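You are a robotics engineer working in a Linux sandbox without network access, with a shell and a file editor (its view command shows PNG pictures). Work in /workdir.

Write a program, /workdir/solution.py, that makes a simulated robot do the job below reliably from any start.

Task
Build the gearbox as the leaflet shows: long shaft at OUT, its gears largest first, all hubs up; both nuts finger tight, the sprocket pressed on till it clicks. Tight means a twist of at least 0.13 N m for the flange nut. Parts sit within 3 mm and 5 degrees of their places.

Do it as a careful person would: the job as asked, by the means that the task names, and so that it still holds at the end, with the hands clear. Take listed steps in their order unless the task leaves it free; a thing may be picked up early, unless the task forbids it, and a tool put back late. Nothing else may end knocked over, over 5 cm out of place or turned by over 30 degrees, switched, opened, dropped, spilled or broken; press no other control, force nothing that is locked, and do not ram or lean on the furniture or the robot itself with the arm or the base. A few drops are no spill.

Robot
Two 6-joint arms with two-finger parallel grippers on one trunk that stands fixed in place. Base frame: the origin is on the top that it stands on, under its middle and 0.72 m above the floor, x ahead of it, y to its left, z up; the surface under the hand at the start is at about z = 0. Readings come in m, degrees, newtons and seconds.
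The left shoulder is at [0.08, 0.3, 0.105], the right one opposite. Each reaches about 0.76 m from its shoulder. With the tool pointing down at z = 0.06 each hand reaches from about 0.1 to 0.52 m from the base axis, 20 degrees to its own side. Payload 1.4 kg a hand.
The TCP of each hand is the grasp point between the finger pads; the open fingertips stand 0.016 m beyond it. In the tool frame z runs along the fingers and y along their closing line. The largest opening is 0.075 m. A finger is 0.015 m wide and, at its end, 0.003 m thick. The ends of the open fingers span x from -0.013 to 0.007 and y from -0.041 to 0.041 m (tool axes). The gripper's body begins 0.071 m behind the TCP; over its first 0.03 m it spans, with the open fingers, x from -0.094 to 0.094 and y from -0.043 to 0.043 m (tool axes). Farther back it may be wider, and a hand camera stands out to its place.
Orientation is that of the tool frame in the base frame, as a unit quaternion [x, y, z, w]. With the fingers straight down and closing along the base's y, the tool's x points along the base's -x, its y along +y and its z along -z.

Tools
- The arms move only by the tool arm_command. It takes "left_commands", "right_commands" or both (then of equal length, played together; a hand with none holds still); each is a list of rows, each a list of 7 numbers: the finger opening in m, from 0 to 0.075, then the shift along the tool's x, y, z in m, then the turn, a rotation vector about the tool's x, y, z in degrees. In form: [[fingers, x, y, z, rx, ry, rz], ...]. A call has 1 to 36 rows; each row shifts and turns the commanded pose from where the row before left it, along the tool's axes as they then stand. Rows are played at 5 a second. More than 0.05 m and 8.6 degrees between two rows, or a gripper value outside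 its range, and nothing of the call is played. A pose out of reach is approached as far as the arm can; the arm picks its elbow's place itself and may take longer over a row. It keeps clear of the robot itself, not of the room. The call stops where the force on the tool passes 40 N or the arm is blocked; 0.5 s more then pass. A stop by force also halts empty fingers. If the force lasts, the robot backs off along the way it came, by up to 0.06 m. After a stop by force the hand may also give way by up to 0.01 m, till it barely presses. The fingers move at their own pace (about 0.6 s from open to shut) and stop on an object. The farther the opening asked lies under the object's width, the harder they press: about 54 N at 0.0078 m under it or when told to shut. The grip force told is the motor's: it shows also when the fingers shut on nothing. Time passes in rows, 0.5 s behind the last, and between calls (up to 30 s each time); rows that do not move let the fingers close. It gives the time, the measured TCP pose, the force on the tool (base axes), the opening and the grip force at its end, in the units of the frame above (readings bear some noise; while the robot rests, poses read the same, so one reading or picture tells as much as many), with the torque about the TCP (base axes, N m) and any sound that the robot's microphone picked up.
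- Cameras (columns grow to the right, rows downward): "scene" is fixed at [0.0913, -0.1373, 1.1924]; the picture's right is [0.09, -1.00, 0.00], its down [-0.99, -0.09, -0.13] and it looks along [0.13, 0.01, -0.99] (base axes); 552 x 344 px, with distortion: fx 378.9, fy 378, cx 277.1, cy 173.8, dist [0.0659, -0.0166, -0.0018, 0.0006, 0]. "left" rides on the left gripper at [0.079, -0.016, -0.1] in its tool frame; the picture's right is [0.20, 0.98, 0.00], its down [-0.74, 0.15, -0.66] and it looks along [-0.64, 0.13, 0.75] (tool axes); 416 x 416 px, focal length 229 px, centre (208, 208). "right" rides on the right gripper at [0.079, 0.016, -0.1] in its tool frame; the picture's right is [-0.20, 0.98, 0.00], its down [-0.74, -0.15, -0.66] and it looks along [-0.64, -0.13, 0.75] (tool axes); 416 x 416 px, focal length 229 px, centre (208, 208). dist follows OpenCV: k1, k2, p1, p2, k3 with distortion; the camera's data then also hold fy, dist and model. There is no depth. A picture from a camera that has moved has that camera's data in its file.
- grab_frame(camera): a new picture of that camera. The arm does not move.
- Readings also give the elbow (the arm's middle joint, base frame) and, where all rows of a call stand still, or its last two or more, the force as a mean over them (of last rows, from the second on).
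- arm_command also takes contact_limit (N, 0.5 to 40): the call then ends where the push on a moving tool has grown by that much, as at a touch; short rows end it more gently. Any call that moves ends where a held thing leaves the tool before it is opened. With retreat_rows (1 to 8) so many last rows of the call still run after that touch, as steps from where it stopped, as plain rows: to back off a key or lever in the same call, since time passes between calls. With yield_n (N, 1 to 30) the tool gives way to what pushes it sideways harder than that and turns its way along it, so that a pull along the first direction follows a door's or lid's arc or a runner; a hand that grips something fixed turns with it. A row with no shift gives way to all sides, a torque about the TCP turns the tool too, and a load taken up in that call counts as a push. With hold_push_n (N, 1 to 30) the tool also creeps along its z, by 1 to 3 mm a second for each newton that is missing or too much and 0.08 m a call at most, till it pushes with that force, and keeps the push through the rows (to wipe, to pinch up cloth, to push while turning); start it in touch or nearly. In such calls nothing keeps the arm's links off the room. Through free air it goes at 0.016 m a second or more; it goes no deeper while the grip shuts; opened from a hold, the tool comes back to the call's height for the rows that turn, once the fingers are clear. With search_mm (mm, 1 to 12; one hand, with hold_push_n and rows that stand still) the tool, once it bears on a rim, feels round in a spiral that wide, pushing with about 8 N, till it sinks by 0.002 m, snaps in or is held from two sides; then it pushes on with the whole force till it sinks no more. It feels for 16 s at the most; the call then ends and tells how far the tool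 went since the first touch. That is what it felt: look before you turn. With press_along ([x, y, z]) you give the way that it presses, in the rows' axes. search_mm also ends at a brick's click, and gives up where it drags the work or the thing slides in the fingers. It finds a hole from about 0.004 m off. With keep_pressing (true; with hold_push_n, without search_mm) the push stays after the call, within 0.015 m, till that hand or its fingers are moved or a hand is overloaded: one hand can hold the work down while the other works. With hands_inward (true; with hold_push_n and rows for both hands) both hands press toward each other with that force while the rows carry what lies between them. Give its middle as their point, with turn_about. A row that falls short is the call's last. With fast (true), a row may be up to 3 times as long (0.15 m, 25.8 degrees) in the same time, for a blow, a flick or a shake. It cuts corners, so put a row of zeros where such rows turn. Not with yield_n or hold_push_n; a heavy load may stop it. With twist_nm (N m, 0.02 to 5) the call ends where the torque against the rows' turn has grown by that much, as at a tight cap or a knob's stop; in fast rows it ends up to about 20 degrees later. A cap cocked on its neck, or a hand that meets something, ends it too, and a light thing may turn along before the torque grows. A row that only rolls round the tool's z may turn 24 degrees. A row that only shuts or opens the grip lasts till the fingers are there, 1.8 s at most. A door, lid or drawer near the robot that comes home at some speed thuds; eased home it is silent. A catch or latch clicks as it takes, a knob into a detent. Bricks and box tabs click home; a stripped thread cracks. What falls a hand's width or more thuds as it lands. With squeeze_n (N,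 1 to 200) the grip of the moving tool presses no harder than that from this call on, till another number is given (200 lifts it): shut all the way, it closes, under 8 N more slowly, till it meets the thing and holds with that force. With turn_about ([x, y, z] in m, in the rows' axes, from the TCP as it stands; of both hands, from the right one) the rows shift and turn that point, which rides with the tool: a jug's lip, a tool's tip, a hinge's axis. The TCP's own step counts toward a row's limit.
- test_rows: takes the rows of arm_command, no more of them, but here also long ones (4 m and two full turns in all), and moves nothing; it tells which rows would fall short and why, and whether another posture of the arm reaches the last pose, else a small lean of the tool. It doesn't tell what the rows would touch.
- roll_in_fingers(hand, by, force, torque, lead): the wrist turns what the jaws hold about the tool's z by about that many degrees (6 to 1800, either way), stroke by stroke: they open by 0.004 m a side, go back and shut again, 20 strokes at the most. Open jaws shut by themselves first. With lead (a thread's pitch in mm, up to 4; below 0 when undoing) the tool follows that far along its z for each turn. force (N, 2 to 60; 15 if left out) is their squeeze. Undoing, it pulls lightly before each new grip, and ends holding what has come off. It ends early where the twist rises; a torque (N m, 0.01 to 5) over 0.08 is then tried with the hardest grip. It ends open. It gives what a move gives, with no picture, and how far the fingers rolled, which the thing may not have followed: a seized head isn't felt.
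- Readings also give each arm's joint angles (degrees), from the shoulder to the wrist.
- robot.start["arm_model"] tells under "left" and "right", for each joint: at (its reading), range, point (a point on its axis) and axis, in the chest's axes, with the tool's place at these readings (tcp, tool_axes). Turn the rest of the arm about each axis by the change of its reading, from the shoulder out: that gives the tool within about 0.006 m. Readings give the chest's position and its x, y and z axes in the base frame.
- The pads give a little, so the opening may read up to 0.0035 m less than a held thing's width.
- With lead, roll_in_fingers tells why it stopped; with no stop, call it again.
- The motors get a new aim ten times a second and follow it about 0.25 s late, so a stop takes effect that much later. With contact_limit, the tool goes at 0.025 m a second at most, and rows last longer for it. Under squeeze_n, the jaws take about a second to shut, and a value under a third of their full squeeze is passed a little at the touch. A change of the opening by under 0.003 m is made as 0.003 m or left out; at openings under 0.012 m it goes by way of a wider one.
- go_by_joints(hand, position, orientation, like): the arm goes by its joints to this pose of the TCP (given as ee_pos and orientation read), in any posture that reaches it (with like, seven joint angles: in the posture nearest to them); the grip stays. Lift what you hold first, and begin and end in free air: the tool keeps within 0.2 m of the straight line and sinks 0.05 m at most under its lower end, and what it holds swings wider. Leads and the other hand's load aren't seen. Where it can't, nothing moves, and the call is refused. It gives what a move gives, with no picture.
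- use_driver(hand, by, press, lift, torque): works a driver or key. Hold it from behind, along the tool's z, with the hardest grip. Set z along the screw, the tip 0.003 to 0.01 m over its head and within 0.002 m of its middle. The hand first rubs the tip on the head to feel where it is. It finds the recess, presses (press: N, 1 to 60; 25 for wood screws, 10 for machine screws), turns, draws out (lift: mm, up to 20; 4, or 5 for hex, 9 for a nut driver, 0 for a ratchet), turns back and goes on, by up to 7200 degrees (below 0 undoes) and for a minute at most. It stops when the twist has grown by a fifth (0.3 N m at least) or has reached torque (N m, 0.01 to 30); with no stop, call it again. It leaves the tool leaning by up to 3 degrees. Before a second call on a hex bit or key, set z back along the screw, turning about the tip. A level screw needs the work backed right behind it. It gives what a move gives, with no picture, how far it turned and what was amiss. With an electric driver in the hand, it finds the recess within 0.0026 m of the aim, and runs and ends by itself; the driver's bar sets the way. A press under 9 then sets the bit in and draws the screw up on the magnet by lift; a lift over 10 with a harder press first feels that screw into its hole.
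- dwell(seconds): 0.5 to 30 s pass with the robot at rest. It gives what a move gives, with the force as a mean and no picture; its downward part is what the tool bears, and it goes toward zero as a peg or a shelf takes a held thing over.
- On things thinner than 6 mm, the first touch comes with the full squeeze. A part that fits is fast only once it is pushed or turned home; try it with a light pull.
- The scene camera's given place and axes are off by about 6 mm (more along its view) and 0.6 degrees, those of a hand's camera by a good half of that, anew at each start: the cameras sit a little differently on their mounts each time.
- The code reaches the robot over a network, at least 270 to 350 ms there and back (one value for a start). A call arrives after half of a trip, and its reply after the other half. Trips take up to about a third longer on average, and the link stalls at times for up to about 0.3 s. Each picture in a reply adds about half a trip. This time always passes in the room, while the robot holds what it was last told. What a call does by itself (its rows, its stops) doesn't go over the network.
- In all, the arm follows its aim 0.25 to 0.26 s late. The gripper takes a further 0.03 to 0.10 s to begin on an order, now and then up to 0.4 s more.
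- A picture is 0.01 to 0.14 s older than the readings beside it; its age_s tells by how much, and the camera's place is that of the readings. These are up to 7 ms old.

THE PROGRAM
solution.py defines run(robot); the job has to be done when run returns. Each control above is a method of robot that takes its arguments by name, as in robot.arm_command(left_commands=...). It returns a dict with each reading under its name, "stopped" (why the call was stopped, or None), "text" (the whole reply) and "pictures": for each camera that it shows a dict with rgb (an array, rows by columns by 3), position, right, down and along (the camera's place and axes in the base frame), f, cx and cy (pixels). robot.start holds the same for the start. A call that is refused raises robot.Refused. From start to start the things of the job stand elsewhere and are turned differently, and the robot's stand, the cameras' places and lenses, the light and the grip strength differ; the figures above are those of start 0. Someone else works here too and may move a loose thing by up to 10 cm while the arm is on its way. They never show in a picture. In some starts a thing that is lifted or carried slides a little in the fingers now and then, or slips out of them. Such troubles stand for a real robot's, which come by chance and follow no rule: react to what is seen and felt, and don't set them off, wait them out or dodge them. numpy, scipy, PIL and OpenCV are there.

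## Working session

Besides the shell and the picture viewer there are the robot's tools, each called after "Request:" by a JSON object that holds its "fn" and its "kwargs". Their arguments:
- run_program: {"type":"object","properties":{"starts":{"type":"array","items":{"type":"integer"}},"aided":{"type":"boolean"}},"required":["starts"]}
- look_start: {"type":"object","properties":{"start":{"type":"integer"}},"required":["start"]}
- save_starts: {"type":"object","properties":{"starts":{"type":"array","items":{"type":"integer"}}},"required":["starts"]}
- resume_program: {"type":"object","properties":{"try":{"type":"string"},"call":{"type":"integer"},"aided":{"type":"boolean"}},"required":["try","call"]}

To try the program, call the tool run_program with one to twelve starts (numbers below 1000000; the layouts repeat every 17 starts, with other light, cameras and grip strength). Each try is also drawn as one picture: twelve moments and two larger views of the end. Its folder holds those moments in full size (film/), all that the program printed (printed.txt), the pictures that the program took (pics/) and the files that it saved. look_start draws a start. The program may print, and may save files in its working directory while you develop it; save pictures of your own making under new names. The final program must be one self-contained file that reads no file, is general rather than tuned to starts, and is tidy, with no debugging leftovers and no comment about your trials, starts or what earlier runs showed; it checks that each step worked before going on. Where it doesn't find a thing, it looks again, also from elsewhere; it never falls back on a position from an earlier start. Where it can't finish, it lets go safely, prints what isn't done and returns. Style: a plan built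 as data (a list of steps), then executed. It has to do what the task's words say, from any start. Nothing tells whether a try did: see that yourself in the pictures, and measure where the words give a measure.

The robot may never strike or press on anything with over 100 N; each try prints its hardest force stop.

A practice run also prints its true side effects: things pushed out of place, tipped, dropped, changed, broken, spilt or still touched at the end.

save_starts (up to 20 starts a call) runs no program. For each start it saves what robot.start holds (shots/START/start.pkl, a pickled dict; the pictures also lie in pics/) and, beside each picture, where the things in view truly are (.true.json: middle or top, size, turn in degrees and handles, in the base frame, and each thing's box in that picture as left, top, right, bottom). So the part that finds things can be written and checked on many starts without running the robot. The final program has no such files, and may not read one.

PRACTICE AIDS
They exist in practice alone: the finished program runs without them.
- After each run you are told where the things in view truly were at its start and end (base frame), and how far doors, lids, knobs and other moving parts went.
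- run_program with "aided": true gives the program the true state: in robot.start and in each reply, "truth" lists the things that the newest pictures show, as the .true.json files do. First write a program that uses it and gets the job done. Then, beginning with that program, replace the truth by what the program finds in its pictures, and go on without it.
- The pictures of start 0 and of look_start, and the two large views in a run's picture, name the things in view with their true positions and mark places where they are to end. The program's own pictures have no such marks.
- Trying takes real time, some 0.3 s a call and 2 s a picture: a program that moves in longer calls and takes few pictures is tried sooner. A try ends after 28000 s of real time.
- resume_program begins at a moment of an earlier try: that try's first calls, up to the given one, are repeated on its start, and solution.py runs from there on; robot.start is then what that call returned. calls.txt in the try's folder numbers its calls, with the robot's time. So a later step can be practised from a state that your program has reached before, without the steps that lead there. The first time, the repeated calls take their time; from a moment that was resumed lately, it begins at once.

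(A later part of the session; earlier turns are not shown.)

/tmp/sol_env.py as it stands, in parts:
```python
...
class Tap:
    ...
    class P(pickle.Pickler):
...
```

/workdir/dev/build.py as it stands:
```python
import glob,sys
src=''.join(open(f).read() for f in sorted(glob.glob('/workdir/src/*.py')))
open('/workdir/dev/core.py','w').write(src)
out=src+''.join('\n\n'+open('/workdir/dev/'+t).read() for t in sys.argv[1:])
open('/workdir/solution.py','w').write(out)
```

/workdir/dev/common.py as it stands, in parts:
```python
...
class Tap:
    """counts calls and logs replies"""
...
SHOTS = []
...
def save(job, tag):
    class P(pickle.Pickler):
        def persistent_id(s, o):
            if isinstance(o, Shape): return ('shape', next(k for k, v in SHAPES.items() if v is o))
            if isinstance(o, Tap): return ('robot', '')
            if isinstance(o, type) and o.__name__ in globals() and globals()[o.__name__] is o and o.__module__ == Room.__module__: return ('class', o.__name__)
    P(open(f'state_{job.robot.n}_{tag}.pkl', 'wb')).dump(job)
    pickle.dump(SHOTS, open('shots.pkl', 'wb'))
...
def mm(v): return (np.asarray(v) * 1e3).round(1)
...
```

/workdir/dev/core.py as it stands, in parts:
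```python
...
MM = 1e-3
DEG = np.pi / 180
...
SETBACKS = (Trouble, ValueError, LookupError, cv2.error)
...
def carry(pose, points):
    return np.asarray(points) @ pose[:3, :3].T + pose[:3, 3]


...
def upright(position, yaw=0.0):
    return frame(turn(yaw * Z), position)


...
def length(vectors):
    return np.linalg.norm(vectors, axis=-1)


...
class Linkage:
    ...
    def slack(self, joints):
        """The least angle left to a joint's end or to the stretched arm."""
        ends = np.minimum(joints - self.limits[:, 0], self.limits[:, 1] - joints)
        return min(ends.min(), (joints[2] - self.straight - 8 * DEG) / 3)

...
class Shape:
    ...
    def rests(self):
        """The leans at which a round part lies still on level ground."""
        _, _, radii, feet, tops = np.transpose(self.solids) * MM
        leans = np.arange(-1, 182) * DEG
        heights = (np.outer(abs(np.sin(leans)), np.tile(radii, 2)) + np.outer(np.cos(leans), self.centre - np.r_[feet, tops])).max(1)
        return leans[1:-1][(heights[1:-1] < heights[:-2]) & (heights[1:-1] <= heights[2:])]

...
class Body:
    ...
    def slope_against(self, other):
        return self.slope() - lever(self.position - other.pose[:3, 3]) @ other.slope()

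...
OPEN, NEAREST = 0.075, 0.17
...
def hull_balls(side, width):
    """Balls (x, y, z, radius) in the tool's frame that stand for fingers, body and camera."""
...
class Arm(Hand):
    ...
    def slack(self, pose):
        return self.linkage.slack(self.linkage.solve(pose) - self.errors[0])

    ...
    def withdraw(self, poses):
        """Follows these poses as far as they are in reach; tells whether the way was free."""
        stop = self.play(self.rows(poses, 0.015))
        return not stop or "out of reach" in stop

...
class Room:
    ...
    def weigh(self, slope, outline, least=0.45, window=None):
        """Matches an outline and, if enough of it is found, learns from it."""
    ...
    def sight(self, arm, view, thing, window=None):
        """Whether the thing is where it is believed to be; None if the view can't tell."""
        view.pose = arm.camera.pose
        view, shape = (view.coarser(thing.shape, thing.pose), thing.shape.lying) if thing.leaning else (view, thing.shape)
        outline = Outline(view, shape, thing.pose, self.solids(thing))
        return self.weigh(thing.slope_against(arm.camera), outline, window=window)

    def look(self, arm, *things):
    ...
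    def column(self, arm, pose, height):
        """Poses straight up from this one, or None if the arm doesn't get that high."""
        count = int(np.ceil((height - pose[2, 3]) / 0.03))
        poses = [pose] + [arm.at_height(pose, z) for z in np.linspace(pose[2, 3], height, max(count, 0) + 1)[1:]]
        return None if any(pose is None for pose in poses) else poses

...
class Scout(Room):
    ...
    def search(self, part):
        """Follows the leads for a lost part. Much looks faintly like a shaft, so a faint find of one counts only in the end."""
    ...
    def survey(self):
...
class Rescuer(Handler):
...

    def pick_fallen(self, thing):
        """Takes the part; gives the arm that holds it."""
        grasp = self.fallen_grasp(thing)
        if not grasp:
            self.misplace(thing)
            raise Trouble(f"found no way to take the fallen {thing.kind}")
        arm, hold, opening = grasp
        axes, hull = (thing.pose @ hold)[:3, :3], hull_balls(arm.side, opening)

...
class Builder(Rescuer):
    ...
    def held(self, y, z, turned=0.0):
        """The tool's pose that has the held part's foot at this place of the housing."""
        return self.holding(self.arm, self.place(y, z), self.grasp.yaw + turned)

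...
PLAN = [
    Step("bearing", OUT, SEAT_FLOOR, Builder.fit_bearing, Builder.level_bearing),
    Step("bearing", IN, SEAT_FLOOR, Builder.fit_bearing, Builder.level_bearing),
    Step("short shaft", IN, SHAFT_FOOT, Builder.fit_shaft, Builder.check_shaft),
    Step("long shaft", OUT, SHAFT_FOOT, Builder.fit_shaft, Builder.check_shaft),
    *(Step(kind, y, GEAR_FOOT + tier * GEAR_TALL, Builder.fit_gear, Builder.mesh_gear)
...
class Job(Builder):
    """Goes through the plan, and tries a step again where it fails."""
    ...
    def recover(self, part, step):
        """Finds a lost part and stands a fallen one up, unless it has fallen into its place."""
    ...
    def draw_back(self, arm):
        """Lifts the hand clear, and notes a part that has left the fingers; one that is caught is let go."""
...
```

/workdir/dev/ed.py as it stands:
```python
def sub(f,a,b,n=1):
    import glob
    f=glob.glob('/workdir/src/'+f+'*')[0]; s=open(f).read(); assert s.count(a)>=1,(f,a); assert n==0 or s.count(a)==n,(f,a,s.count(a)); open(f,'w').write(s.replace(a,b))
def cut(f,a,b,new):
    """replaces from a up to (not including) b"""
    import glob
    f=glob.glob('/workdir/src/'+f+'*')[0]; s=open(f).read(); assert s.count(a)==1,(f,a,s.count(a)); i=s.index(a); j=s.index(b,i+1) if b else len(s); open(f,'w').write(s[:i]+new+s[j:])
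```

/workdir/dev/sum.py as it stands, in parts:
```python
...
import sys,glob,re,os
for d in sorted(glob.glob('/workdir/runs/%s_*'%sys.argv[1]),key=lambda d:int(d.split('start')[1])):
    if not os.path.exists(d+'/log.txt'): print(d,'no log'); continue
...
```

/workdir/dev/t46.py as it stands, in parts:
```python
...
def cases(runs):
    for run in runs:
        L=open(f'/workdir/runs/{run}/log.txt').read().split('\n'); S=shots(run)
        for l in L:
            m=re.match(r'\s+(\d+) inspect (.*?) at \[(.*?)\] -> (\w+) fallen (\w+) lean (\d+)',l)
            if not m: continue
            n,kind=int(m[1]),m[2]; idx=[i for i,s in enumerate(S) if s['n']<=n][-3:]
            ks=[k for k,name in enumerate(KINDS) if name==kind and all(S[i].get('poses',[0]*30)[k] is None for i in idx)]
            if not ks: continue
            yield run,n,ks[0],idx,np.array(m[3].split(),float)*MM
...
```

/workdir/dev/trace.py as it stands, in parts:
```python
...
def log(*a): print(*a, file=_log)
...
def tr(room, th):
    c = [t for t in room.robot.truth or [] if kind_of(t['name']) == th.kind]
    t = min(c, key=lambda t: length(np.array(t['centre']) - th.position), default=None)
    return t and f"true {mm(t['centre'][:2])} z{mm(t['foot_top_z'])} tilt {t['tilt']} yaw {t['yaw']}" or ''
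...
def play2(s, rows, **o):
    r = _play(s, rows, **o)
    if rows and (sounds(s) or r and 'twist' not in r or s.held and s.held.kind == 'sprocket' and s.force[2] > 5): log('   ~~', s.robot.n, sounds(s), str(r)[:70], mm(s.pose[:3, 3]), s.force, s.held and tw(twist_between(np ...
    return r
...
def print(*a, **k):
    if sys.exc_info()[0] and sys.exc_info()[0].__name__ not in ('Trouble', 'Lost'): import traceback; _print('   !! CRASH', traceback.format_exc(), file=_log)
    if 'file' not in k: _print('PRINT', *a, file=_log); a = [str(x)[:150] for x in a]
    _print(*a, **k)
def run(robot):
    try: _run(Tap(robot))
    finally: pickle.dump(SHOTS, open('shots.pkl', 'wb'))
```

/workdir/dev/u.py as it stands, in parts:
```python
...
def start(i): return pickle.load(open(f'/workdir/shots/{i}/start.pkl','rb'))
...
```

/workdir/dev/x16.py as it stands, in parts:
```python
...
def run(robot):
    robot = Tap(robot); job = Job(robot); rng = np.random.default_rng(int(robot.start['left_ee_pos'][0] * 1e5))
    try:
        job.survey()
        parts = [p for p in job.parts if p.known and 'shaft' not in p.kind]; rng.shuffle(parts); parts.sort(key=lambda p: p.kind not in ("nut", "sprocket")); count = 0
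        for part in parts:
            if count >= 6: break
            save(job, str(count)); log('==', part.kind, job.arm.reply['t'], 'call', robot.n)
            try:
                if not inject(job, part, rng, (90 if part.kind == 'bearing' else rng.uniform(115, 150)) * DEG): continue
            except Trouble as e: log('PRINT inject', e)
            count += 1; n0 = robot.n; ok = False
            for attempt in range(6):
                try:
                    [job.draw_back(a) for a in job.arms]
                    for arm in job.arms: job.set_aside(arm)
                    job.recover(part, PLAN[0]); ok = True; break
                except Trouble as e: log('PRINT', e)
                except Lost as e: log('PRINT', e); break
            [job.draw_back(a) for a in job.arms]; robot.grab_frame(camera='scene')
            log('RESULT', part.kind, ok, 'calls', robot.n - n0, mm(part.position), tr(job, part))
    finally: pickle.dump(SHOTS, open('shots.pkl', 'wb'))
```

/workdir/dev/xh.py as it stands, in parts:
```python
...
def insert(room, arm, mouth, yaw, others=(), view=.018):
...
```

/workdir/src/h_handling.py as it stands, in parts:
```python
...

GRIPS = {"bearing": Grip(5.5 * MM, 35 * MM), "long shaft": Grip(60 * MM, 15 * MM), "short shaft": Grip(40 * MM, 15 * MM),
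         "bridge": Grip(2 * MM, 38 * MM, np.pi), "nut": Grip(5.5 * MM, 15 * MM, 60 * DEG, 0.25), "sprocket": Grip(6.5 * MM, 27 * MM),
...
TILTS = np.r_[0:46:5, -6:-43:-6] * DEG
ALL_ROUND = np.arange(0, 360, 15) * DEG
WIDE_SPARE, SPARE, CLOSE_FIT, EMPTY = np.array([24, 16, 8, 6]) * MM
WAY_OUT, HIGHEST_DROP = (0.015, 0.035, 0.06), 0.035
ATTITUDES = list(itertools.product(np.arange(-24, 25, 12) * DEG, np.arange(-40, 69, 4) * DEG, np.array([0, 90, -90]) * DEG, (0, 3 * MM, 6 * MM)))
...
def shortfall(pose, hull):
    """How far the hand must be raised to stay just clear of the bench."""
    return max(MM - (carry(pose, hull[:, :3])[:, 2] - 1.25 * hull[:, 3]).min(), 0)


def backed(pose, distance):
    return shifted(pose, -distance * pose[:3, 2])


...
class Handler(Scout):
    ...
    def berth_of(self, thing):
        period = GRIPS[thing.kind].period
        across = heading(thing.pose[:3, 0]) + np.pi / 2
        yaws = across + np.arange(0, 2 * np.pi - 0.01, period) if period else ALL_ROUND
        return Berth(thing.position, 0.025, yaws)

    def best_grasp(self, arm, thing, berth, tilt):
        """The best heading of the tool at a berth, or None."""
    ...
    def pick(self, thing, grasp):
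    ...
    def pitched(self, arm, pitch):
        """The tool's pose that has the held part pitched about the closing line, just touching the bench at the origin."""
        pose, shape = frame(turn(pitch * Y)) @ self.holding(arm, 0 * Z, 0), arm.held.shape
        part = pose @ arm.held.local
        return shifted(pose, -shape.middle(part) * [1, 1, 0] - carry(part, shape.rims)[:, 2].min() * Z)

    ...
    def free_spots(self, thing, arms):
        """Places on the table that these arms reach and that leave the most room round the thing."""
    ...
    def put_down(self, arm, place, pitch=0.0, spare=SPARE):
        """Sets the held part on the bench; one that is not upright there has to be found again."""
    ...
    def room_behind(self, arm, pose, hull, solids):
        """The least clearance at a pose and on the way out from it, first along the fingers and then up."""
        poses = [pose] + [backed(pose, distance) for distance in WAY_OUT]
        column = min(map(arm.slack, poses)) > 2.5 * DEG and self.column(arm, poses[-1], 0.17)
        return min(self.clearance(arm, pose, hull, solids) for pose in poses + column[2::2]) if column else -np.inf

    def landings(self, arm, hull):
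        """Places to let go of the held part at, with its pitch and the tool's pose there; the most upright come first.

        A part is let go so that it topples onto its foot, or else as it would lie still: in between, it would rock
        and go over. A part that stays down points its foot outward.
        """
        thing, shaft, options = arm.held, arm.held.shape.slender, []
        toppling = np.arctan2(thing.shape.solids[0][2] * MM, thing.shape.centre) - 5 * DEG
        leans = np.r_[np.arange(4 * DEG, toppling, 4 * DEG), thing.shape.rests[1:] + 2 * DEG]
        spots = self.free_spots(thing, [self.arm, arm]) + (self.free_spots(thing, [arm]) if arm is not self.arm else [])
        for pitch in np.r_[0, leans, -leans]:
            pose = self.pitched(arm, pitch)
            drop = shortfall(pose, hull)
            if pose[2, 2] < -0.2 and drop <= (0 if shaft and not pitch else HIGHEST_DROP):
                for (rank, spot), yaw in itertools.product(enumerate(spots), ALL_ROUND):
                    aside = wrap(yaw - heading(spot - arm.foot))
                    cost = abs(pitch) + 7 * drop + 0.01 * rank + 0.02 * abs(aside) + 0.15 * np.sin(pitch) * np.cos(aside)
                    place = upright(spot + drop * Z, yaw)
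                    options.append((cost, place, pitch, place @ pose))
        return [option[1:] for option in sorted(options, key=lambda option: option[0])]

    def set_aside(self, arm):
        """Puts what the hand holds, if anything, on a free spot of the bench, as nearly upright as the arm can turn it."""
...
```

```bash
cd /workdir && cat > /tmp/e6.py <<'E'
import sys; sys.path.insert(0,'/workdir/dev')
from ed import *
cut('h_handling','        A part is let go so that it topples','        spots = self.free_spots(thing, [self.arm, arm])','''        A part is let go so that it topples onto its foot, or else as it would lie still; a gear does not stay on edge.
        A part that stays down points its foot outward.
        """
        thing, shape, shaft, options = arm.held, arm.held.shape, arm.held.shape.slender, []
        toppling = np.arctan2(shape.solids[0][2] * MM, shape.centre)
        leans = np.r_[np.arange(4 * DEG, (toppling + 4 * DEG) * (not shaft), 4 * DEG), shape.rests[1 + bool(shape.teeth):] + 2 * DEG]
''')
sub('h_handling','''                    cost = abs(pitch) + 7 * drop + 0.01 * rank''','''                    cost = 0.5 * abs(pitch) + 2 * np.clip(abs(pitch) - toppling + 12 * DEG, 0, 16 * DEG) + 7 * drop
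                    cost += 0.01 * rank''')
sub('h_handling','(0.015, 0.035, 0.06), 0.035','(0.015, 0.035, 0.06), 0.048')
sub('f_room','''        return self.weigh(thing.slope_against(arm.camera), outline, window=window)
''','''        seen, sight = self.weigh(thing.slope_against(arm.camera), outline, window=window), view.eye - thing.position
        return seen if seen or thing.parent or sight[2] > 0.4 * length(sight) else None
''')
E
python /tmp/e6.py; sed -n '/    def landings/,/    def set_aside/p' src/h_handling.py; cat > dev/x17.py <<'E'
# ---- flip tests: a part is laid upside down with the hand, then has to be stood up again
def upset(job, part, rng):
    for tilt, arm in itertools.product(np.array([45, 40, -42, -36]) * DEG, job.arms):
        g = job.best_grasp(arm, part, job.berth_of(part), tilt)
        if not g or g.cost > 7: continue
        job.pick(part, g)
        hull, solids = hull_balls(arm.side, min(arm.width + WIDE_SPARE, OPEN)), job.solids(part)
        body = np.c_[carry(part.local, part.shape.rims), np.full(len(part.shape.rims), 0.011)]
        spots = job.free_spots(part, [job.arm, arm])[:8]; rng.shuffle(spots)
        for pitch, spot, yaw in itertools.product(np.sign(tilt) * np.array([104, 98, 92]) * DEG, spots, ALL_ROUND):
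            pose = job.pitched(arm, pitch); drop = shortfall(pose, hull); place = upright(spot + drop * Z, yaw); pose = place @ pose
            if drop < .035 and arm.slack(pose) > 4 * DEG and job.column(arm, pose, 0.17) and job.room_behind(arm, pose, np.vstack([hull, body]), solids) > 4 * MM:
                job.put_down(arm, place, pitch, WIDE_SPARE); arm.withdraw([backed(arm.pose, d) for d in WAY_OUT]); part.dropped = True
                log('DROP', part.kind); return True
        job.set_aside(arm); return False
    log('NODROP', part.kind)
def run(robot):
    robot = Tap(robot); job = Job(robot); rng = np.random.default_rng(int(robot.start['left_ee_pos'][0] * 1e5))
    try:
        job.survey()
        parts = [p for p in job.parts if p.known and p.kind not in ('long shaft', 'short shaft', 'bridge', 'bearing')]; rng.shuffle(parts); count = 0
        parts.sort(key=lambda p: 0 if p.kind in ('nut', 'sprocket') else 1 if 'small' in p.kind else 1.5 if rng.random() < .7 else .5)
        for part in parts:
            if count >= 6: break
            save(job, str(count)); log('==', part.kind, job.arm.reply['t'], 'call', robot.n)
            try:
                if not upset(job, part, rng): continue
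            except Trouble as e: log('PRINT inject', e)
            count += 1; n0 = robot.n; ok = False
            for attempt in range(5):
                try:
                    [job.draw_back(a) for a in job.arms]
                    for arm in job.arms: job.set_aside(arm)
                    job.recover(part, PLAN[0]); job.pick(part, min(filter(None, (job.best_grasp(a, part, job.berth_of(part), t) for a in job.arms for t in TILTS)), key=lambda g: g.cost))
                    ok = True; break
                except SETBACKS as e: log('PRINT', e)
                except Lost as e: log('PRINT', e); break
            log('RESULT', part.kind, ok, 'calls', robot.n - n0, mm(part.position), tr(job, part))
            for a in job.arms: job.draw_back(a); job.set_aside(a)
    finally: pickle.dump(SHOTS, open('shots.pkl', 'wb'))
E
python dev/build.py common.py trace.py x17.py
```

```text
    def landings(self, arm, hull):
        """Places to let go of the held part at, with its pitch and the tool's pose there; the most upright come first.

        A part is let go so that it topples onto its foot, or else as it would lie still; a gear does not stay on edge.
        A part that stays down points its foot outward.
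        """
        thing, shape, shaft, options = arm.held, arm.held.shape, arm.held.shape.slender, []
        toppling = np.arctan2(shape.solids[0][2] * MM, shape.centre)
        leans = np.r_[np.arange(4 * DEG, (toppling + 4 * DEG) * (not shaft), 4 * DEG), shape.rests[1 + bool(shape.teeth):] + 2 * DEG]
        spots = self.free_spots(thing, [self.arm, arm]) + (self.free_spots(thing, [arm]) if arm is not self.arm else [])
        for pitch in np.r_[0, leans, -leans]:
            pose = self.pitched(arm, pitch)
            drop = shortfall(pose, hull)
            if pose[2, 2] < -0.2 and drop <= (0 if shaft and not pitch else HIGHEST_DROP):
                for (rank, spot), yaw in itertools.product(enumerate(spots), ALL_ROUND):
                    aside = wrap(yaw - heading(spot - arm.foot))
                    cost = 0.5 * abs(pitch) + 2 * np.clip(abs(pitch) - toppling + 12 * DEG, 0, 16 * DEG) + 7 * drop
                    cost += 0.01 * rank + 0.02 * abs(aside) + 0.15 * np.sin(pitch) * np.cos(aside)
                    place = upright(spot + drop * Z, yaw)
                    options.append((cost, place, pitch, place @ pose))
        return [option[1:] for option in sorted(options, key=lambda option: option[0])]

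    def set_aside(self, arm):
```

Request:
{"fn": "run_program", "kwargs": {"starts": [21,33], "aided": true}}

```text
start 21: the program ran to its end; ended at 1628 s after 525 calls; force stops 1, the hardest at 40 N; side effects: none; picture: runs/040_start21/film.png
truly, at the start (base frame, m): ball bearing middle [0.505, 0.505, 0.006], turned 150.0 degrees; short input shaft middle [0.51, 0.388, 0.059], turned -90.0 degrees; ball bearing middle [0.138, 0.432, 0.006], turned 80.0 degrees; long output shaft middle [0.51, 0.332, 0.07], turned -90.0 degrees; small red-hubbed gear middle [0.196, 0.237, 0.01], turned 171.0 degrees; large red-hubbed gear middle [0.234, -0.263, 0.01], turned 132.0 degrees; small yellow-hubbed gear middle [0.406, 0.48, 0.01], turned 117.0 degrees; large yellow-hubbed gear middle [0.117, 0.028, 0.01], turned -80.0 degrees; large blue-hubbed gear middle [0.292, 0.507, 0.01], turned -24.0 degrees; small blue-hubbed gear middle [0.321, -0.139, 0.01], turned 85.0 degrees; large green-hubbed gear middle [0.348, 0.362, 0.01], turned 94.0 degrees; small green-hubbed gear middle [0.415, 0.005, 0.01], turned 106.0 degrees; bearing bridge middle [0.191, 0.15, 0.006], turned -165.0 degrees; flange nut middle [0.516, 0.011, 0.006], turned -96.0 degrees; flange nut middle [0.428, -0.051, 0.006], turned -21.0 degrees; drive sprocket middle [0.476, -0.216, 0.008], turned 133.0 degrees
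truly, at the end (base frame, m):

start 33: the program ran to its end; ended at 2752 s after 805 calls; force stops 1, the hardest at 40 N; side effects: none; picture: runs/040_start33/film.png
truly, at the start (base frame, m): ball bearing middle [0.411, 0.228, 0.006], turned -13.0 degrees; short input shaft middle [0.51, -0.012, 0.059], turned -90.0 degrees; ball bearing middle [0.578, 0.009, 0.006], turned 139.0 degrees; long output shaft middle [0.51, -0.068, 0.07], turned -90.0 degrees; small red-hubbed gear middle [0.421, 0.033, 0.01], turned -73.0 degrees; large red-hubbed gear middle [0.235, -0.623, 0.01], turned 137.0 degrees; small yellow-hubbed gear middle [0.341, 0.09, 0.01], turned -66.0 degrees; large yellow-hubbed gear middle [0.253, -0.421, 0.01], turned -121.0 degrees; large blue-hubbed gear middle [0.227, 0.034, 0.01], turned -59.0 degrees; small blue-hubbed gear middle [0.472, -0.602, 0.01], turned 58.0 degrees; large green-hubbed gear middle [0.425, -0.054, 0.01], turned 32.0 degrees; small green-hubbed gear middle [0.352, -0.429, 0.01], turned -15.0 degrees; bearing bridge middle [0.19, -0.162, 0.006], turned 165.0 degrees; flange nut middle [0.45, -0.402, 0.006], turned 35.0 degrees; flange nut middle [0.301, -0.506, 0.006], turned -103.0 degrees; drive sprocket middle [0.527, -0.247, 0.008], turned 63.0 degrees
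truly, at the end (base frame, m): ball bearing middle [0.411, 0.228, 0.006], turned -13.0 degrees; short input shaft middle [0.51, -0.012, 0.059], turned -90.0 degrees; ball bearing middle [0.578, 0.009, 0.006], turned 139.0 degrees; long output shaft middle [0.51, -0.068, 0.07], turned -90.0 degrees; small red-hubbed gear middle [0.21, -0.08, 0.01], turned 45.0 degrees; large red-hubbed gear middle [0.235, -0.623, 0.01], turned 137.0 degrees; small yellow-hubbed gear middle [0.341, 0.09, 0.01], turned -66.0 degrees; large yellow-hubbed gear middle [0.257, -0.442, 0.01], turned -17.0 degrees; large blue-hubbed gear middle [0.227, 0.034, 0.01], turned -59.0 degrees; small blue-hubbed gear middle [0.291, -0.099, 0.01], turned 33.0 degrees; large green-hubbed gear middle [0.425, -0.054, 0.01], turned 32.0 degrees; small green-hubbed gear middle [0.352, -0.429, 0.01], turned -15.0 degrees; bearing bridge middle [0.19, -0.162, 0.006], turned 165.0 degrees; flange nut middle [0.381, -0.457, 0.009], turned 145.0 degrees; flange nut middle [0.195, -0.499, 0.006], turned 152.0 degrees; drive sprocket middle [0.125, -0.004, 0.008], turned -14.0 degrees
```

```bash
cd /workdir; cat > dev/fl.py <<'E'
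"""fl.py RUN : short account of flip tests"""
import sys,glob,re
for d in sorted(glob.glob('/workdir/runs/%s_*'%sys.argv[1])):
    print('#',d.split('/')[-1]); out=''
    for l in open(d+'/log.txt'):
        t=re.search(r'true .* tilt (\d+)',l); t=t[1] if t else '?'
        if l.startswith('=='): out+='\n'+re.sub(r' [\d.]+ call','',l[3:].strip())+': '
        elif 'pick_fallen' in l and '!!' not in l: out+='P(%s a%s w%s) '%(re.search(r'lean (\d+)',l)[1],re.search(r'alpha (\S+)',l)[1],re.search(r' w (\S+)',l)[1])
        elif ' put_down [' in l: m=re.search(r'\[(.*?)\].*pitch (\S+)',l); out+='D(%s d%.0f) '%(m[2],float(m[1].split()[2]))
        elif ' inspect ' in l and '!!' not in l: out+='I(%s|%s) '%('up' if '-> True' in l else re.search(r'lean (\d+)',l)[1]+'@'+re.search(r'score 0?(\S+)',l)[1],t)
        elif l.startswith('PRINT'): out+='!'+l[6:].strip().replace('the ','')[:46]+'! '
        elif l.startswith('RESULT'): out+='=> '+re.search(r'(True|False) calls \d+',l)[0]+' t'+t
        elif 'CRASH' in l: out+='CRASH '
    print(out)
E
python dev/fl.py 040
```

```text
# 040_start21

sprocket 41: D(104 d15) I(172@.46|180) P(178 a137 w49.3) D(68 d44) I(up|0) => True calls 44 t0D(0 d0) 
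nut 109: D(0 d0) 
nut 122: D(104 d32) I(up|0) => True calls 15 t0D(0 d0) 
large blue gear 162: D(98 d0) I(89@.40|90) !fingers did not close on large blue gear as th! I(up|0) => True calls 38 t0D(0 d0) 
small blue gear 226: !inject left arm was stopped: stopped in row 2 ! I(169@.55|180) P(178 a-134 w45.7) D(-72 d22) I(up|0) => True calls 38 t0D(0 d0) 
small red gear 285: D(92 d0) I(169@.49|180) !what was taken for small red gear does not com! I(170@.36|?) P(177 a-134 w38.2) D(-72 d25) I(168@.48|180) P(179 a-135 w38.3) D(-72 d28) I(167@.45|180) P(179 a-135 w38.3) !left arm was stopped: stopped in row 9 (left h! I(162@.24|?) !fingers did not close on small red gear as the! I(151@.20|?) !fingers did not close on small red gear as the! I(158@.13|?) I(179@.21|?) !left arm was stopped: stopped in row 4 (left h! => False calls 158 t?
small green gear 464: D(104 d21) I(168@.47|?) P(180 a137 w40.7) D(68 d44) I(up|?) => True calls 37 t?D(0 d0) 
# 040_start33

nut 60: D(98 d17) I(92@.30|101) P(106 a-68 w18.5) D(-24 d1) I(up|0) !nut is not where it was! I(up|0) => True calls 55 t0D(0 d0) 
nut 143: D(104 d33) I(124@.22|97) !nut is not where it was! I(26@.15|97) !nut is not where it was! I(71@.15|97) I(5@.14|97) I(29@.02|97) I(161@.08|97) I(0@.00|97) I(66@.16|97) I(150@.02|97) I(116@.08|97) I(0@.00|97) I(17@.16|97) I(158@.12|97) I(14@.03|97) I(158@.09|97) I(0@.00|97) !found no nut! => False calls 279 t97
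sprocket 444: D(92 d0) I(169@.45|180) P(179 a-136 w50.8) D(182 d0) I(171@.44|180) P(179 a-136 w51.1) D(-76 d16) I(up|0) => True calls 68 t0D(0 d0) 
large yellow gear 540: D(104 d11) I(90@.36|90) !right arm was stopped: stopped in row 3 (right! P(89 a-40 w24.8) D(0 d0) => True calls 48 t0D(0 d0) 
small blue gear 616: D(92 d0) I(92@.38|90) !fingers did not close on small blue gear as th! I(179@.39|180) P(177 a-133 w45.8) D(-64 d38) I(up|0) => True calls 66 t0D(0 d0) 
small red gear 709: D(92 d0) I(167@.43|180) P(179 a-135 w38.5) D(182 d0) I(164@.50|180) P(177 a-134 w37.8) D(-68 d33) I(up|0) => True calls 68 t1D(0 d0) 
```

```bash
cd /workdir; ls; wc -l src/*.py; cat dev/build.py
```

```text
dev
pics
runs
shots
solution.py
src
start0
v
   191 src/a_geometry.py
   326 src/b_shapes.py
   379 src/c_vision.py
   171 src/d_belief.py
   164 src/e_arm.py
   208 src/f_room.py
   312 src/g_search.py
   390 src/h_handling.py
    85 src/h_rescue.py
   322 src/i_assembly.py
   122 src/j_plan.py
  2670 total
import glob,sys
src=''.join(open(f).read() for f in sorted(glob.glob('/workdir/src/*.py')))
open('/workdir/dev/core.py','w').write(src)
out=src+''.join('\n\n'+open('/workdir/dev/'+t).read() for t in sys.argv[1:])
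open('/workdir/solution.py','w').write(out)
```

```bash
cd /workdir; cat src/g_search.py
```

```text
# -------------------------------------------------------------------- search

PART_KINDS = list(dict.fromkeys(KINDS[3:]))
FAINT = 0.2


def window_of(shape):
    """How far a thing may be from where the votes put it."""
    return sigmas_of(0.5, 2 if shape.period >= np.pi else 30 * bool(shape.period), 2, 1)


@dataclass(frozen=True)
class Outlook:
    """A pose of a hand, its camera's view from there, and how well that shows each cell of the bench."""
    arm: Arm
    pose: np.ndarray
    view: View
    quality: np.ndarray


class Scout(Room):
    """Finds the housing, the leaflet and the parts with the hands' cameras."""

    def __init__(self, robot):
        super().__init__(robot)
        self.cells, self.outlooks, self.mistakes = None, [], []

    def draw_in(self, arm, inward=0.0, tilt=10 * DEG):
        """Lifts the hand and draws it toward the arm's foot, which needs no knowledge of the room."""
        goal = arm.poised(-np.sign(arm.foot[1]) * inward, NEAREST, tilt=tilt)
        up = self.column(arm, arm.pose, 0.19)
        arm.follow(up + self.sweep(arm, up[-1], goal) + [goal])
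        arm.learn_trail(0.9)

    def spot_housing(self, arm):
        """Goes through a new picture for the housing, allowing that the camera looks higher or lower than told."""
        view, shape = self.picture(arm), self.housing.shape
        believed, outward = view.pose, level(heading(arm.pose[:3, 3] - arm.foot))
        for pitch in np.array([0, 4, -4]) * DEG:
            view.pose = twisted(believed, np.r_[np.cross(Z, outward) * pitch, 0, 0, 0])
            for _, pose in candidates([Overhead(view, arm.foot + 0.36 * outward, 0.3, 0.004)], shape, 5):
                match = Outline(view, shape, pose, []).match(np.diag(sigmas_of(4, 4, 8, 15) ** 2))
                if match and match.share > 0.65 and match.count > 300:
                    seen = believed @ inverse(view.pose) @ twisted(pose, match.twist)
                    guess = upright(seen[:3, 3] * [1, 1, 0], heading(seen[:3, 0]))
                    half_turn = upright([0, 0, 0], np.pi * (guess[0, 0] < 0))
                    self.housing.put(None, guess @ half_turn, sigmas_of(0.02, 10, 100, 0.1))
                    information = np.diag(sigmas_of(1, 1, 6, 6) ** -2)
                    self.belief.update(self.housing.slope_against(arm.camera), self.MATCH_NOISE, information,
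                                       information @ twist_between(guess, seen))
                    return True
        return False

    def find_housing(self):
        for arm in self.arms:
            self.draw_in(arm, 10 * DEG)
        for tilt, inward, arm in itertools.product((10, 22), (10, 40, -20, 65), self.arms):
            self.draw_in(arm, inward * DEG, tilt * DEG)
            if self.spot_housing(arm):
                return
        raise Trouble("found no housing")

    def find_leaflet(self, views):
        """Goes through views of the housing, with their poses in its frame, for the leaflet behind it."""
        overheads = [Overhead(view, [0.22, 0], 0.45, 0.004) for view in views]
        for score, pose in candidates(overheads, self.leaflet.shape, 20, np.arange(-21, 22, 1.5) * DEG):
            if score > 0.3 and LEAFLET_ZONE < pose[0, 3] < BENCH_BACK * MM:
                return self.leaflet.put(self.housing, pose, np.zeros(6))

    def stand_before(self, arm, back, roll):
        """Takes the hand that far before the housing, rolled by so many degrees, if there is room."""
        toward = self.housing.position - arm.foot
        pose = arm.poised(heading(toward), max(length(toward) - back, NEAREST), roll * DEG, 10 * DEG)
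        if pose is None or self.clearance(arm, pose, self.hull(arm), self.solids()) < 0.015:
            return False
        self.travel(arm, pose)
        return True

    def get_bearings(self, arm, stops):
        """Learns how the arm errs from looks at the housing; gives the views that showed it, in its frame."""
        self.park(self.other(arm))
        views = []
        for stop in stops:
            if self.stand_before(arm, *stop) and self.look(arm, self.housing)[0]:
                views.append(self.view.posed(inverse(self.housing.pose) @ self.view.pose))
                if self.leaflet.known:
                    self.discover(arm)
        return views

    def vacant(self, point, view, *but):
        """Whether a part could stand there, in plain sight."""
        x, y, _ = carry(inverse(self.housing.pose), point) / MM
        sight = np.linspace(point, view.eye, 30)
        return (BENCH_FRONT < x < BENCH_BACK and abs(y) < BENCH_HALF and self.leaflet_gaps(sight).min() > 0.005
                and gaps(np.array([[*point[:2], 0.008, 0]]), self.solids(*but)) > 0.006)

    def likeness(self, shape, pose, vote):
        """How much the last picture looks like a thing of that shape there."""
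        score = vote * self.view.paint_match(shape, pose)
        if shape.teeth and score > 0.2:
            score *= 2 * self.view.teeth_match(shape, pose)
        match = score > 0.2 and Outline(self.view, shape, pose, self.solids(self.rack, *self.parts)).match(np.diag(window_of(shape) ** 2))
        return score * match.share ** 2 if match and match.count >= 14 else 0.0

    def discover(self, arm):
        """Goes through the last picture for parts that are not known to be where it shows them."""
        view, found = self.view, []
        overhead = Overhead(view, view.aim, 0.26, 0.002)
        for kind in PART_KINDS:
            for vote, pose in candidates([overhead], SHAPES[kind], 8):
                pose = shifted(pose, ("shaft" in kind) * RACK_FOOT * MM * Z)
                found.append((self.likeness(SHAPES[kind], pose, vote), kind, pose))
        for score, kind, pose in sorted(found, key=lambda entry: -entry[0]):
            spot = pose[:3, 3]
            rival = max((other for other, name, at in found if name != kind and length(at[:3, 3] - spot) < 0.02), default=0)
            astray = [part for part in self.parts if part.kind == kind and not self.seen.get(part) and not (part.dropped and "shaft" in kind) and
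                      (not part.known or not part.parent and length(part.position - spot) < 0.16)]
            if score > max(0.2, rival + 0.06) and astray:
                if score > rival + 0.3:
                    self.forget_others(kind, spot)
                part = min(astray, key=lambda part: (not part.known or length(part.position - spot) > 0.03, part.known))
                if self.vacant(spot, view, part, *[self.rack] * ("shaft" in kind)) and not (part.dropped and self.distrust(part, pose) < 1):
                    self.adopt(arm, part, pose)
        shafts = self.named("long shaft"), self.named("short shaft")
        if not self.rack.known and all(shaft.known for shaft in shafts):
            first, second = (shaft.position * [1, 1, 0] for shaft in shafts)
            self.rack.put(None, upright((first + second) / 2, heading(second - first) - np.pi / 2), sigmas_of(0.05, 3, 10, 0.2))

    def forget_others(self, kind, spot):
        """Forgets a loose part of another kind that was believed to stand there."""
        for part in self.parts:
            if part.kind != kind and not part.parent and not part.fallen and length(part.position - spot) < 0.02:
                part.local, part.known = np.eye(4), False

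    def adopt(self, arm, part, pose):
        window = window_of(part.shape)
        part.put(None, pose, sigmas_of(0.3, window[2] / DEG, 100, 0.3))
        self.seen[part] = part.known = bool(self.sight(arm, self.view, part, window))
        part.fallen = False
        self.view.pose = arm.camera.pose

    def coverage(self, view, points, solids):
        """How well a view shows a part at each of these points."""
        sight = view.eye - points
        quality = np.clip((0.48 - length(sight)) / 0.12, 0, 1) * np.clip((sight[:, 2] / length(sight) - 0.45) / 0.25, 0, 1)
        for offset in (X, -X, Y, -Y):
            near = np.flatnonzero(quality)
            if len(near):
                quality[near] *= view.shows(view.project(points[near] + 0.03 * offset))
        near = np.flatnonzero(quality)
        quality[near] *= ~hidden_by(points[near], view.eye, solids, -0.008)
        quality[near] *= self.leaflet_gaps(np.linspace(points[near], view.eye, 12)).min(0) > 0.005
        return quality

    def plan_outlooks(self):
        """Lists the poses from which a hand can look at the bench, with what each would show."""
        grid = itertools.product(range(BENCH_FRONT + 20, BENCH_BACK - 10, 30), range(30 - BENCH_HALF, BENCH_HALF, 30), [10])
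        cells, solids = carry(self.housing.pose, np.array(list(grid)) * MM), self.solids(*self.parts)
        self.cells = np.array([cell for cell in cells if self.leaflet_gaps(cell) > 0.02 and gaps(np.array([[*cell, 0]]), solids) > 0.01])
        for arm in self.arms:
            blank, hull = View(self.robot.start["pictures"][arm.side]).posed(arm.camera.pose), hull_balls(arm.side, OPEN)
            blank.hide_gripper(arm.pose, OPEN)
            for swing, reach, roll in itertools.product(np.arange(-130, 131, 15) * DEG, np.arange(0.18, 0.55, 0.07), np.arange(-90, 91, 45) * DEG):
                pose = arm.poised(swing, reach, roll)
                if pose is not None and self.clearance(arm, pose, hull, solids) > 0.03:
                    view = blank.posed(pose @ arm.camera.local)
                    self.outlooks.append(Outlook(arm, pose, view, self.coverage(view, self.cells, solids)))

    def effort(self, outlook):
        arm, other = outlook.arm, self.other(outlook.arm)
        twist = twist_between(arm.pose, outlook.pose)
        return 1 + length(twist[:3]) / 5 + length(twist[3:]) + (other.miss(self.rests[other]) > 0.03) / 2

    def look_from(self, outlook):
        """Goes there and looks for parts; tells whether it got there."""
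        arm = outlook.arm
        try:
            self.park(self.other(arm))
            arm.opening = OPEN
            self.travel(arm, outlook.pose)
        except Trouble:
            return False
        self.look(arm)
        self.discover(arm)
        return True

    def relief(self, part, grid):
        """The least and the most height at which a fallen part could rest on each cell."""
        solids = np.vstack([thing.solids() for thing in self.known(part, self.leaflet)])
        broad = solids[(solids[:, 2] > 0.015) | (solids[:, 4] < 0.04)] + [0, 0, 0, 0, 0.01]
        tops = heights(grid, self.solids(part, self.rack), -4 * MM) + np.float32(self.leaflet_gaps(grid + 0.02 * Z) < -0.005)
        return tops, heights(grid, broad, 4 * MM)

    def misplace(self, part):
        """Notes that a part is not as it was believed to be."""
        part.known = False
        self.mistakes.append((part, part.pose))

    def distrust(self, part, pose):
        """A factor for a find that has proved wrong before, or that is the other shaft."""
        poses = [wrong for thing, wrong in self.mistakes if thing is part and part.dropped]
        poses += 3 * [other.pose for other in self.parts if other is not part and other.shape.slender and part.shape.slender]
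        return 0.8 ** sum(length((wrong - pose)[:2, 3]) < 0.02 and wrong[:3, 2] @ pose[:3, 2] > 0.9 for wrong in poses)

    def plausibility(self, part, pose):
        """A factor against a pose that hangs in the air or passes through something, as where a rim or post is taken for a shaft."""
        shape, solids = part.shape, self.solids(part)
        if not shape.slender:
            return 1.0 if bedded(shape, pose, 0) is not None or gaps(specks(carry(pose, shape.rims)), solids) < 5 * MM else 0.6
        spine = specks(carry(pose, np.outer(np.linspace(0.008, shape.tall - 0.008, 20), Z)))
        holes = [carry(thing.pose, np.array([0, side * y, z]) * MM) for side in (1, -1)
                 for thing, y, z in ((self.rack, RACK_Y, RACK_TOP), (self.housing, SEAT_Y, SEAT_FLOOR + BEARING_TALL))]
        stuck = length(holes - carry(pose, SHAFT_PIN * MM * Z)).min() < 12 * MM
        borne = all(min(gaps(half, solids), half[:, 2].min()) < 17 * MM for half in np.split(spine, 2))
        return float(gaps(spine, self.solids(part, self.rack)) > 2 * MM and (stuck or borne or bedded(shape, pose, 0) is not None))

    def inspect(self, part, point):
        """Looks at a place from three sides for a part that may lie any way up; gives its possible poses with their scores."""
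        solids, shape, views, eyes, taken = self.solids(part), part.shape.lying, [], [], []
        spots = point * [1, 1, 0] + np.array(list(itertools.product(*[np.arange(-2, 3) * 0.02] * 2, [0.02])))
        spots[:, 2] += heights(spots, solids, 0.008)
        worths = [self.coverage(outlook.view, spots, solids).mean() / self.effort(outlook) ** 0.3 for outlook in self.outlooks]
        while len(views) < 3 and len(eyes) < 6 and not part.known:
            apart = [min([1, *(length(outlook.view.eye - eye) / 0.15 for eye in eyes)]) for outlook in self.outlooks]
            outlook = self.outlooks[np.argmax(np.multiply(worths, apart))]
            eyes.append(outlook.view.eye)
            if self.look_from(outlook):
                views.append(self.view)
                taken += [other.shape.middle(other.pose) for other in self.parts if self.seen.get(other) and not other.parent]
        if part.known or not views or not part.may_have_fallen:
            return []
        overheads = [Overhead(view, point, 0.09 + shape.tall / 2, 2 * MM + shape.tall / 150) for view in views]
        found = []
        for vote, pose in fallen_candidates(overheads, shape, *self.relief(part, overheads[0].grid), 24):
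            if fallen_paint(views, shape, pose) > 0.1 and all(length(shape.middle(pose) - middle) > 0.01 for middle in taken):
                likeness, pose = fit_fallen(views, shape, pose, solids)
                found.append((vote * likeness * self.distrust(part, pose) * self.plausibility(part, pose), pose))
        return found

    def adopt_fallen(self, part, pose):
        shape, solids = part.shape, self.solids(part)
        if part.kind == "bearing" and pose[2, 2] < 0:
            pose = pose @ frame(DOWN, shape.tall * Z)
        middle = shape.middle(pose)
        rest = bedded(shape, pose, heights(middle, solids[solids[:, 4] < middle[2]], 0) if part.kind == "nut" else 0.0)
        part.put(None, *((pose, sigmas_of(4, 4, 4, 3)) if rest is None else (rest, sigmas_of(1, 4, 4, 0.7))))
        part.dropped, part.fallen = True, part.leaning or not shape.slender

    def hunches(self, part):
        """Places in the last picture that look somewhat like the part, upright or fallen."""
        view, shape = self.view, part.shape.lying
        if not part.may_have_fallen:
            found = candidates([Overhead(view, view.aim, 0.26, 0.002)], shape, 2)
            return [pose[:3, 3] for vote, pose in found if vote > 0.28 and self.vacant(pose[:3, 3], view)]
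        overhead = Overhead(view, view.aim, 0.26, 3 * MM)
        tops, supports = self.relief(part, overhead.grid)
        found = fallen_candidates([overhead], shape, tops, 0 * supports, 12)
        return [shape.middle(pose) for vote, pose in found if vote * fallen_paint([view], shape, pose) > 0.5
                and self.vacant(shape.middle(pose) * [1, 1, 0], view)]

    def survey_bench(self, chances, looks):
        """Looks again and again where the chances left are best; yields after each look."""
        outlooks = list(self.outlooks)
        for _ in range(looks):
            outlook = outlooks.pop(int(np.argmax([chances @ outlook.quality / self.effort(outlook) for outlook in outlooks])))
            if self.look_from(outlook):
                chances = chances * (1 - 0.9 * self.coverage(self.view, self.cells, self.solids(*self.parts)))
                yield

    def leads(self, part, inspected):
        """Places to inspect for a part: where it was lost, what looks like it on the bench, and the housing."""
        around, chances = part.position, np.ones(len(self.cells))
        if around.any():
            chances = np.exp(-length(self.cells - around * [1, 1, 0]) / 0.1)
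            yield from [around] + [self.housing.position] * int(length((around - self.housing.position)[:2]) < 0.14)
        for _ in self.survey_bench(chances, 22):
            if part.known:
                return
            yield from self.hunches(part)[:2] if len(inspected) < 8 else ()
        yield from carry(self.housing.pose, np.array([[0, 0, 0], [0.08, 0.07, 0], [0.08, -0.07, 0]]))

    def search(self, part):
        """Follows the leads for a lost part. Much looks faintly like a shaft, so a faint find of one counts only in the end."""
        inspected, score, pose = [], 0, None
        for point in self.leads(part, inspected):
            if all(length((point - other)[:2]) > 0.05 for other in inspected):
                inspected.append(point)
                score, pose = max([(score, pose), *self.inspect(part, point)], key=lambda entry: entry[0])
            if part.known or score > FAINT + 0.08 * part.shape.slender:
                break
        if not part.known and score > FAINT:
            self.adopt_fallen(part, pose)

    def survey(self):
        self.find_housing()
        for arm in self.arms:
            self.choose_rest(arm)
        for stops in (((0.12, 0), (0.06, 0), (0.04, 25), (0.06, -25)), ((0.15, 15), (0.15, -15), (0.02, 40), (0.02, -40))):
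            views = self.get_bearings(self.arm, stops)
            if len(views) > 1:
                self.find_leaflet(views)
            if self.leaflet.known:
                break
        else:
            raise Trouble("the hand's camera does not show the housing with a leaflet behind it")
        self.get_bearings(self.other(self.arm), ((0.2, 0), (0.17, 25), (0.2, -25)))
        self.plan_outlooks()
        for _ in self.survey_bench(np.ones(len(self.cells)), 16):
            if all(part.known for part in self.parts):
                break
```

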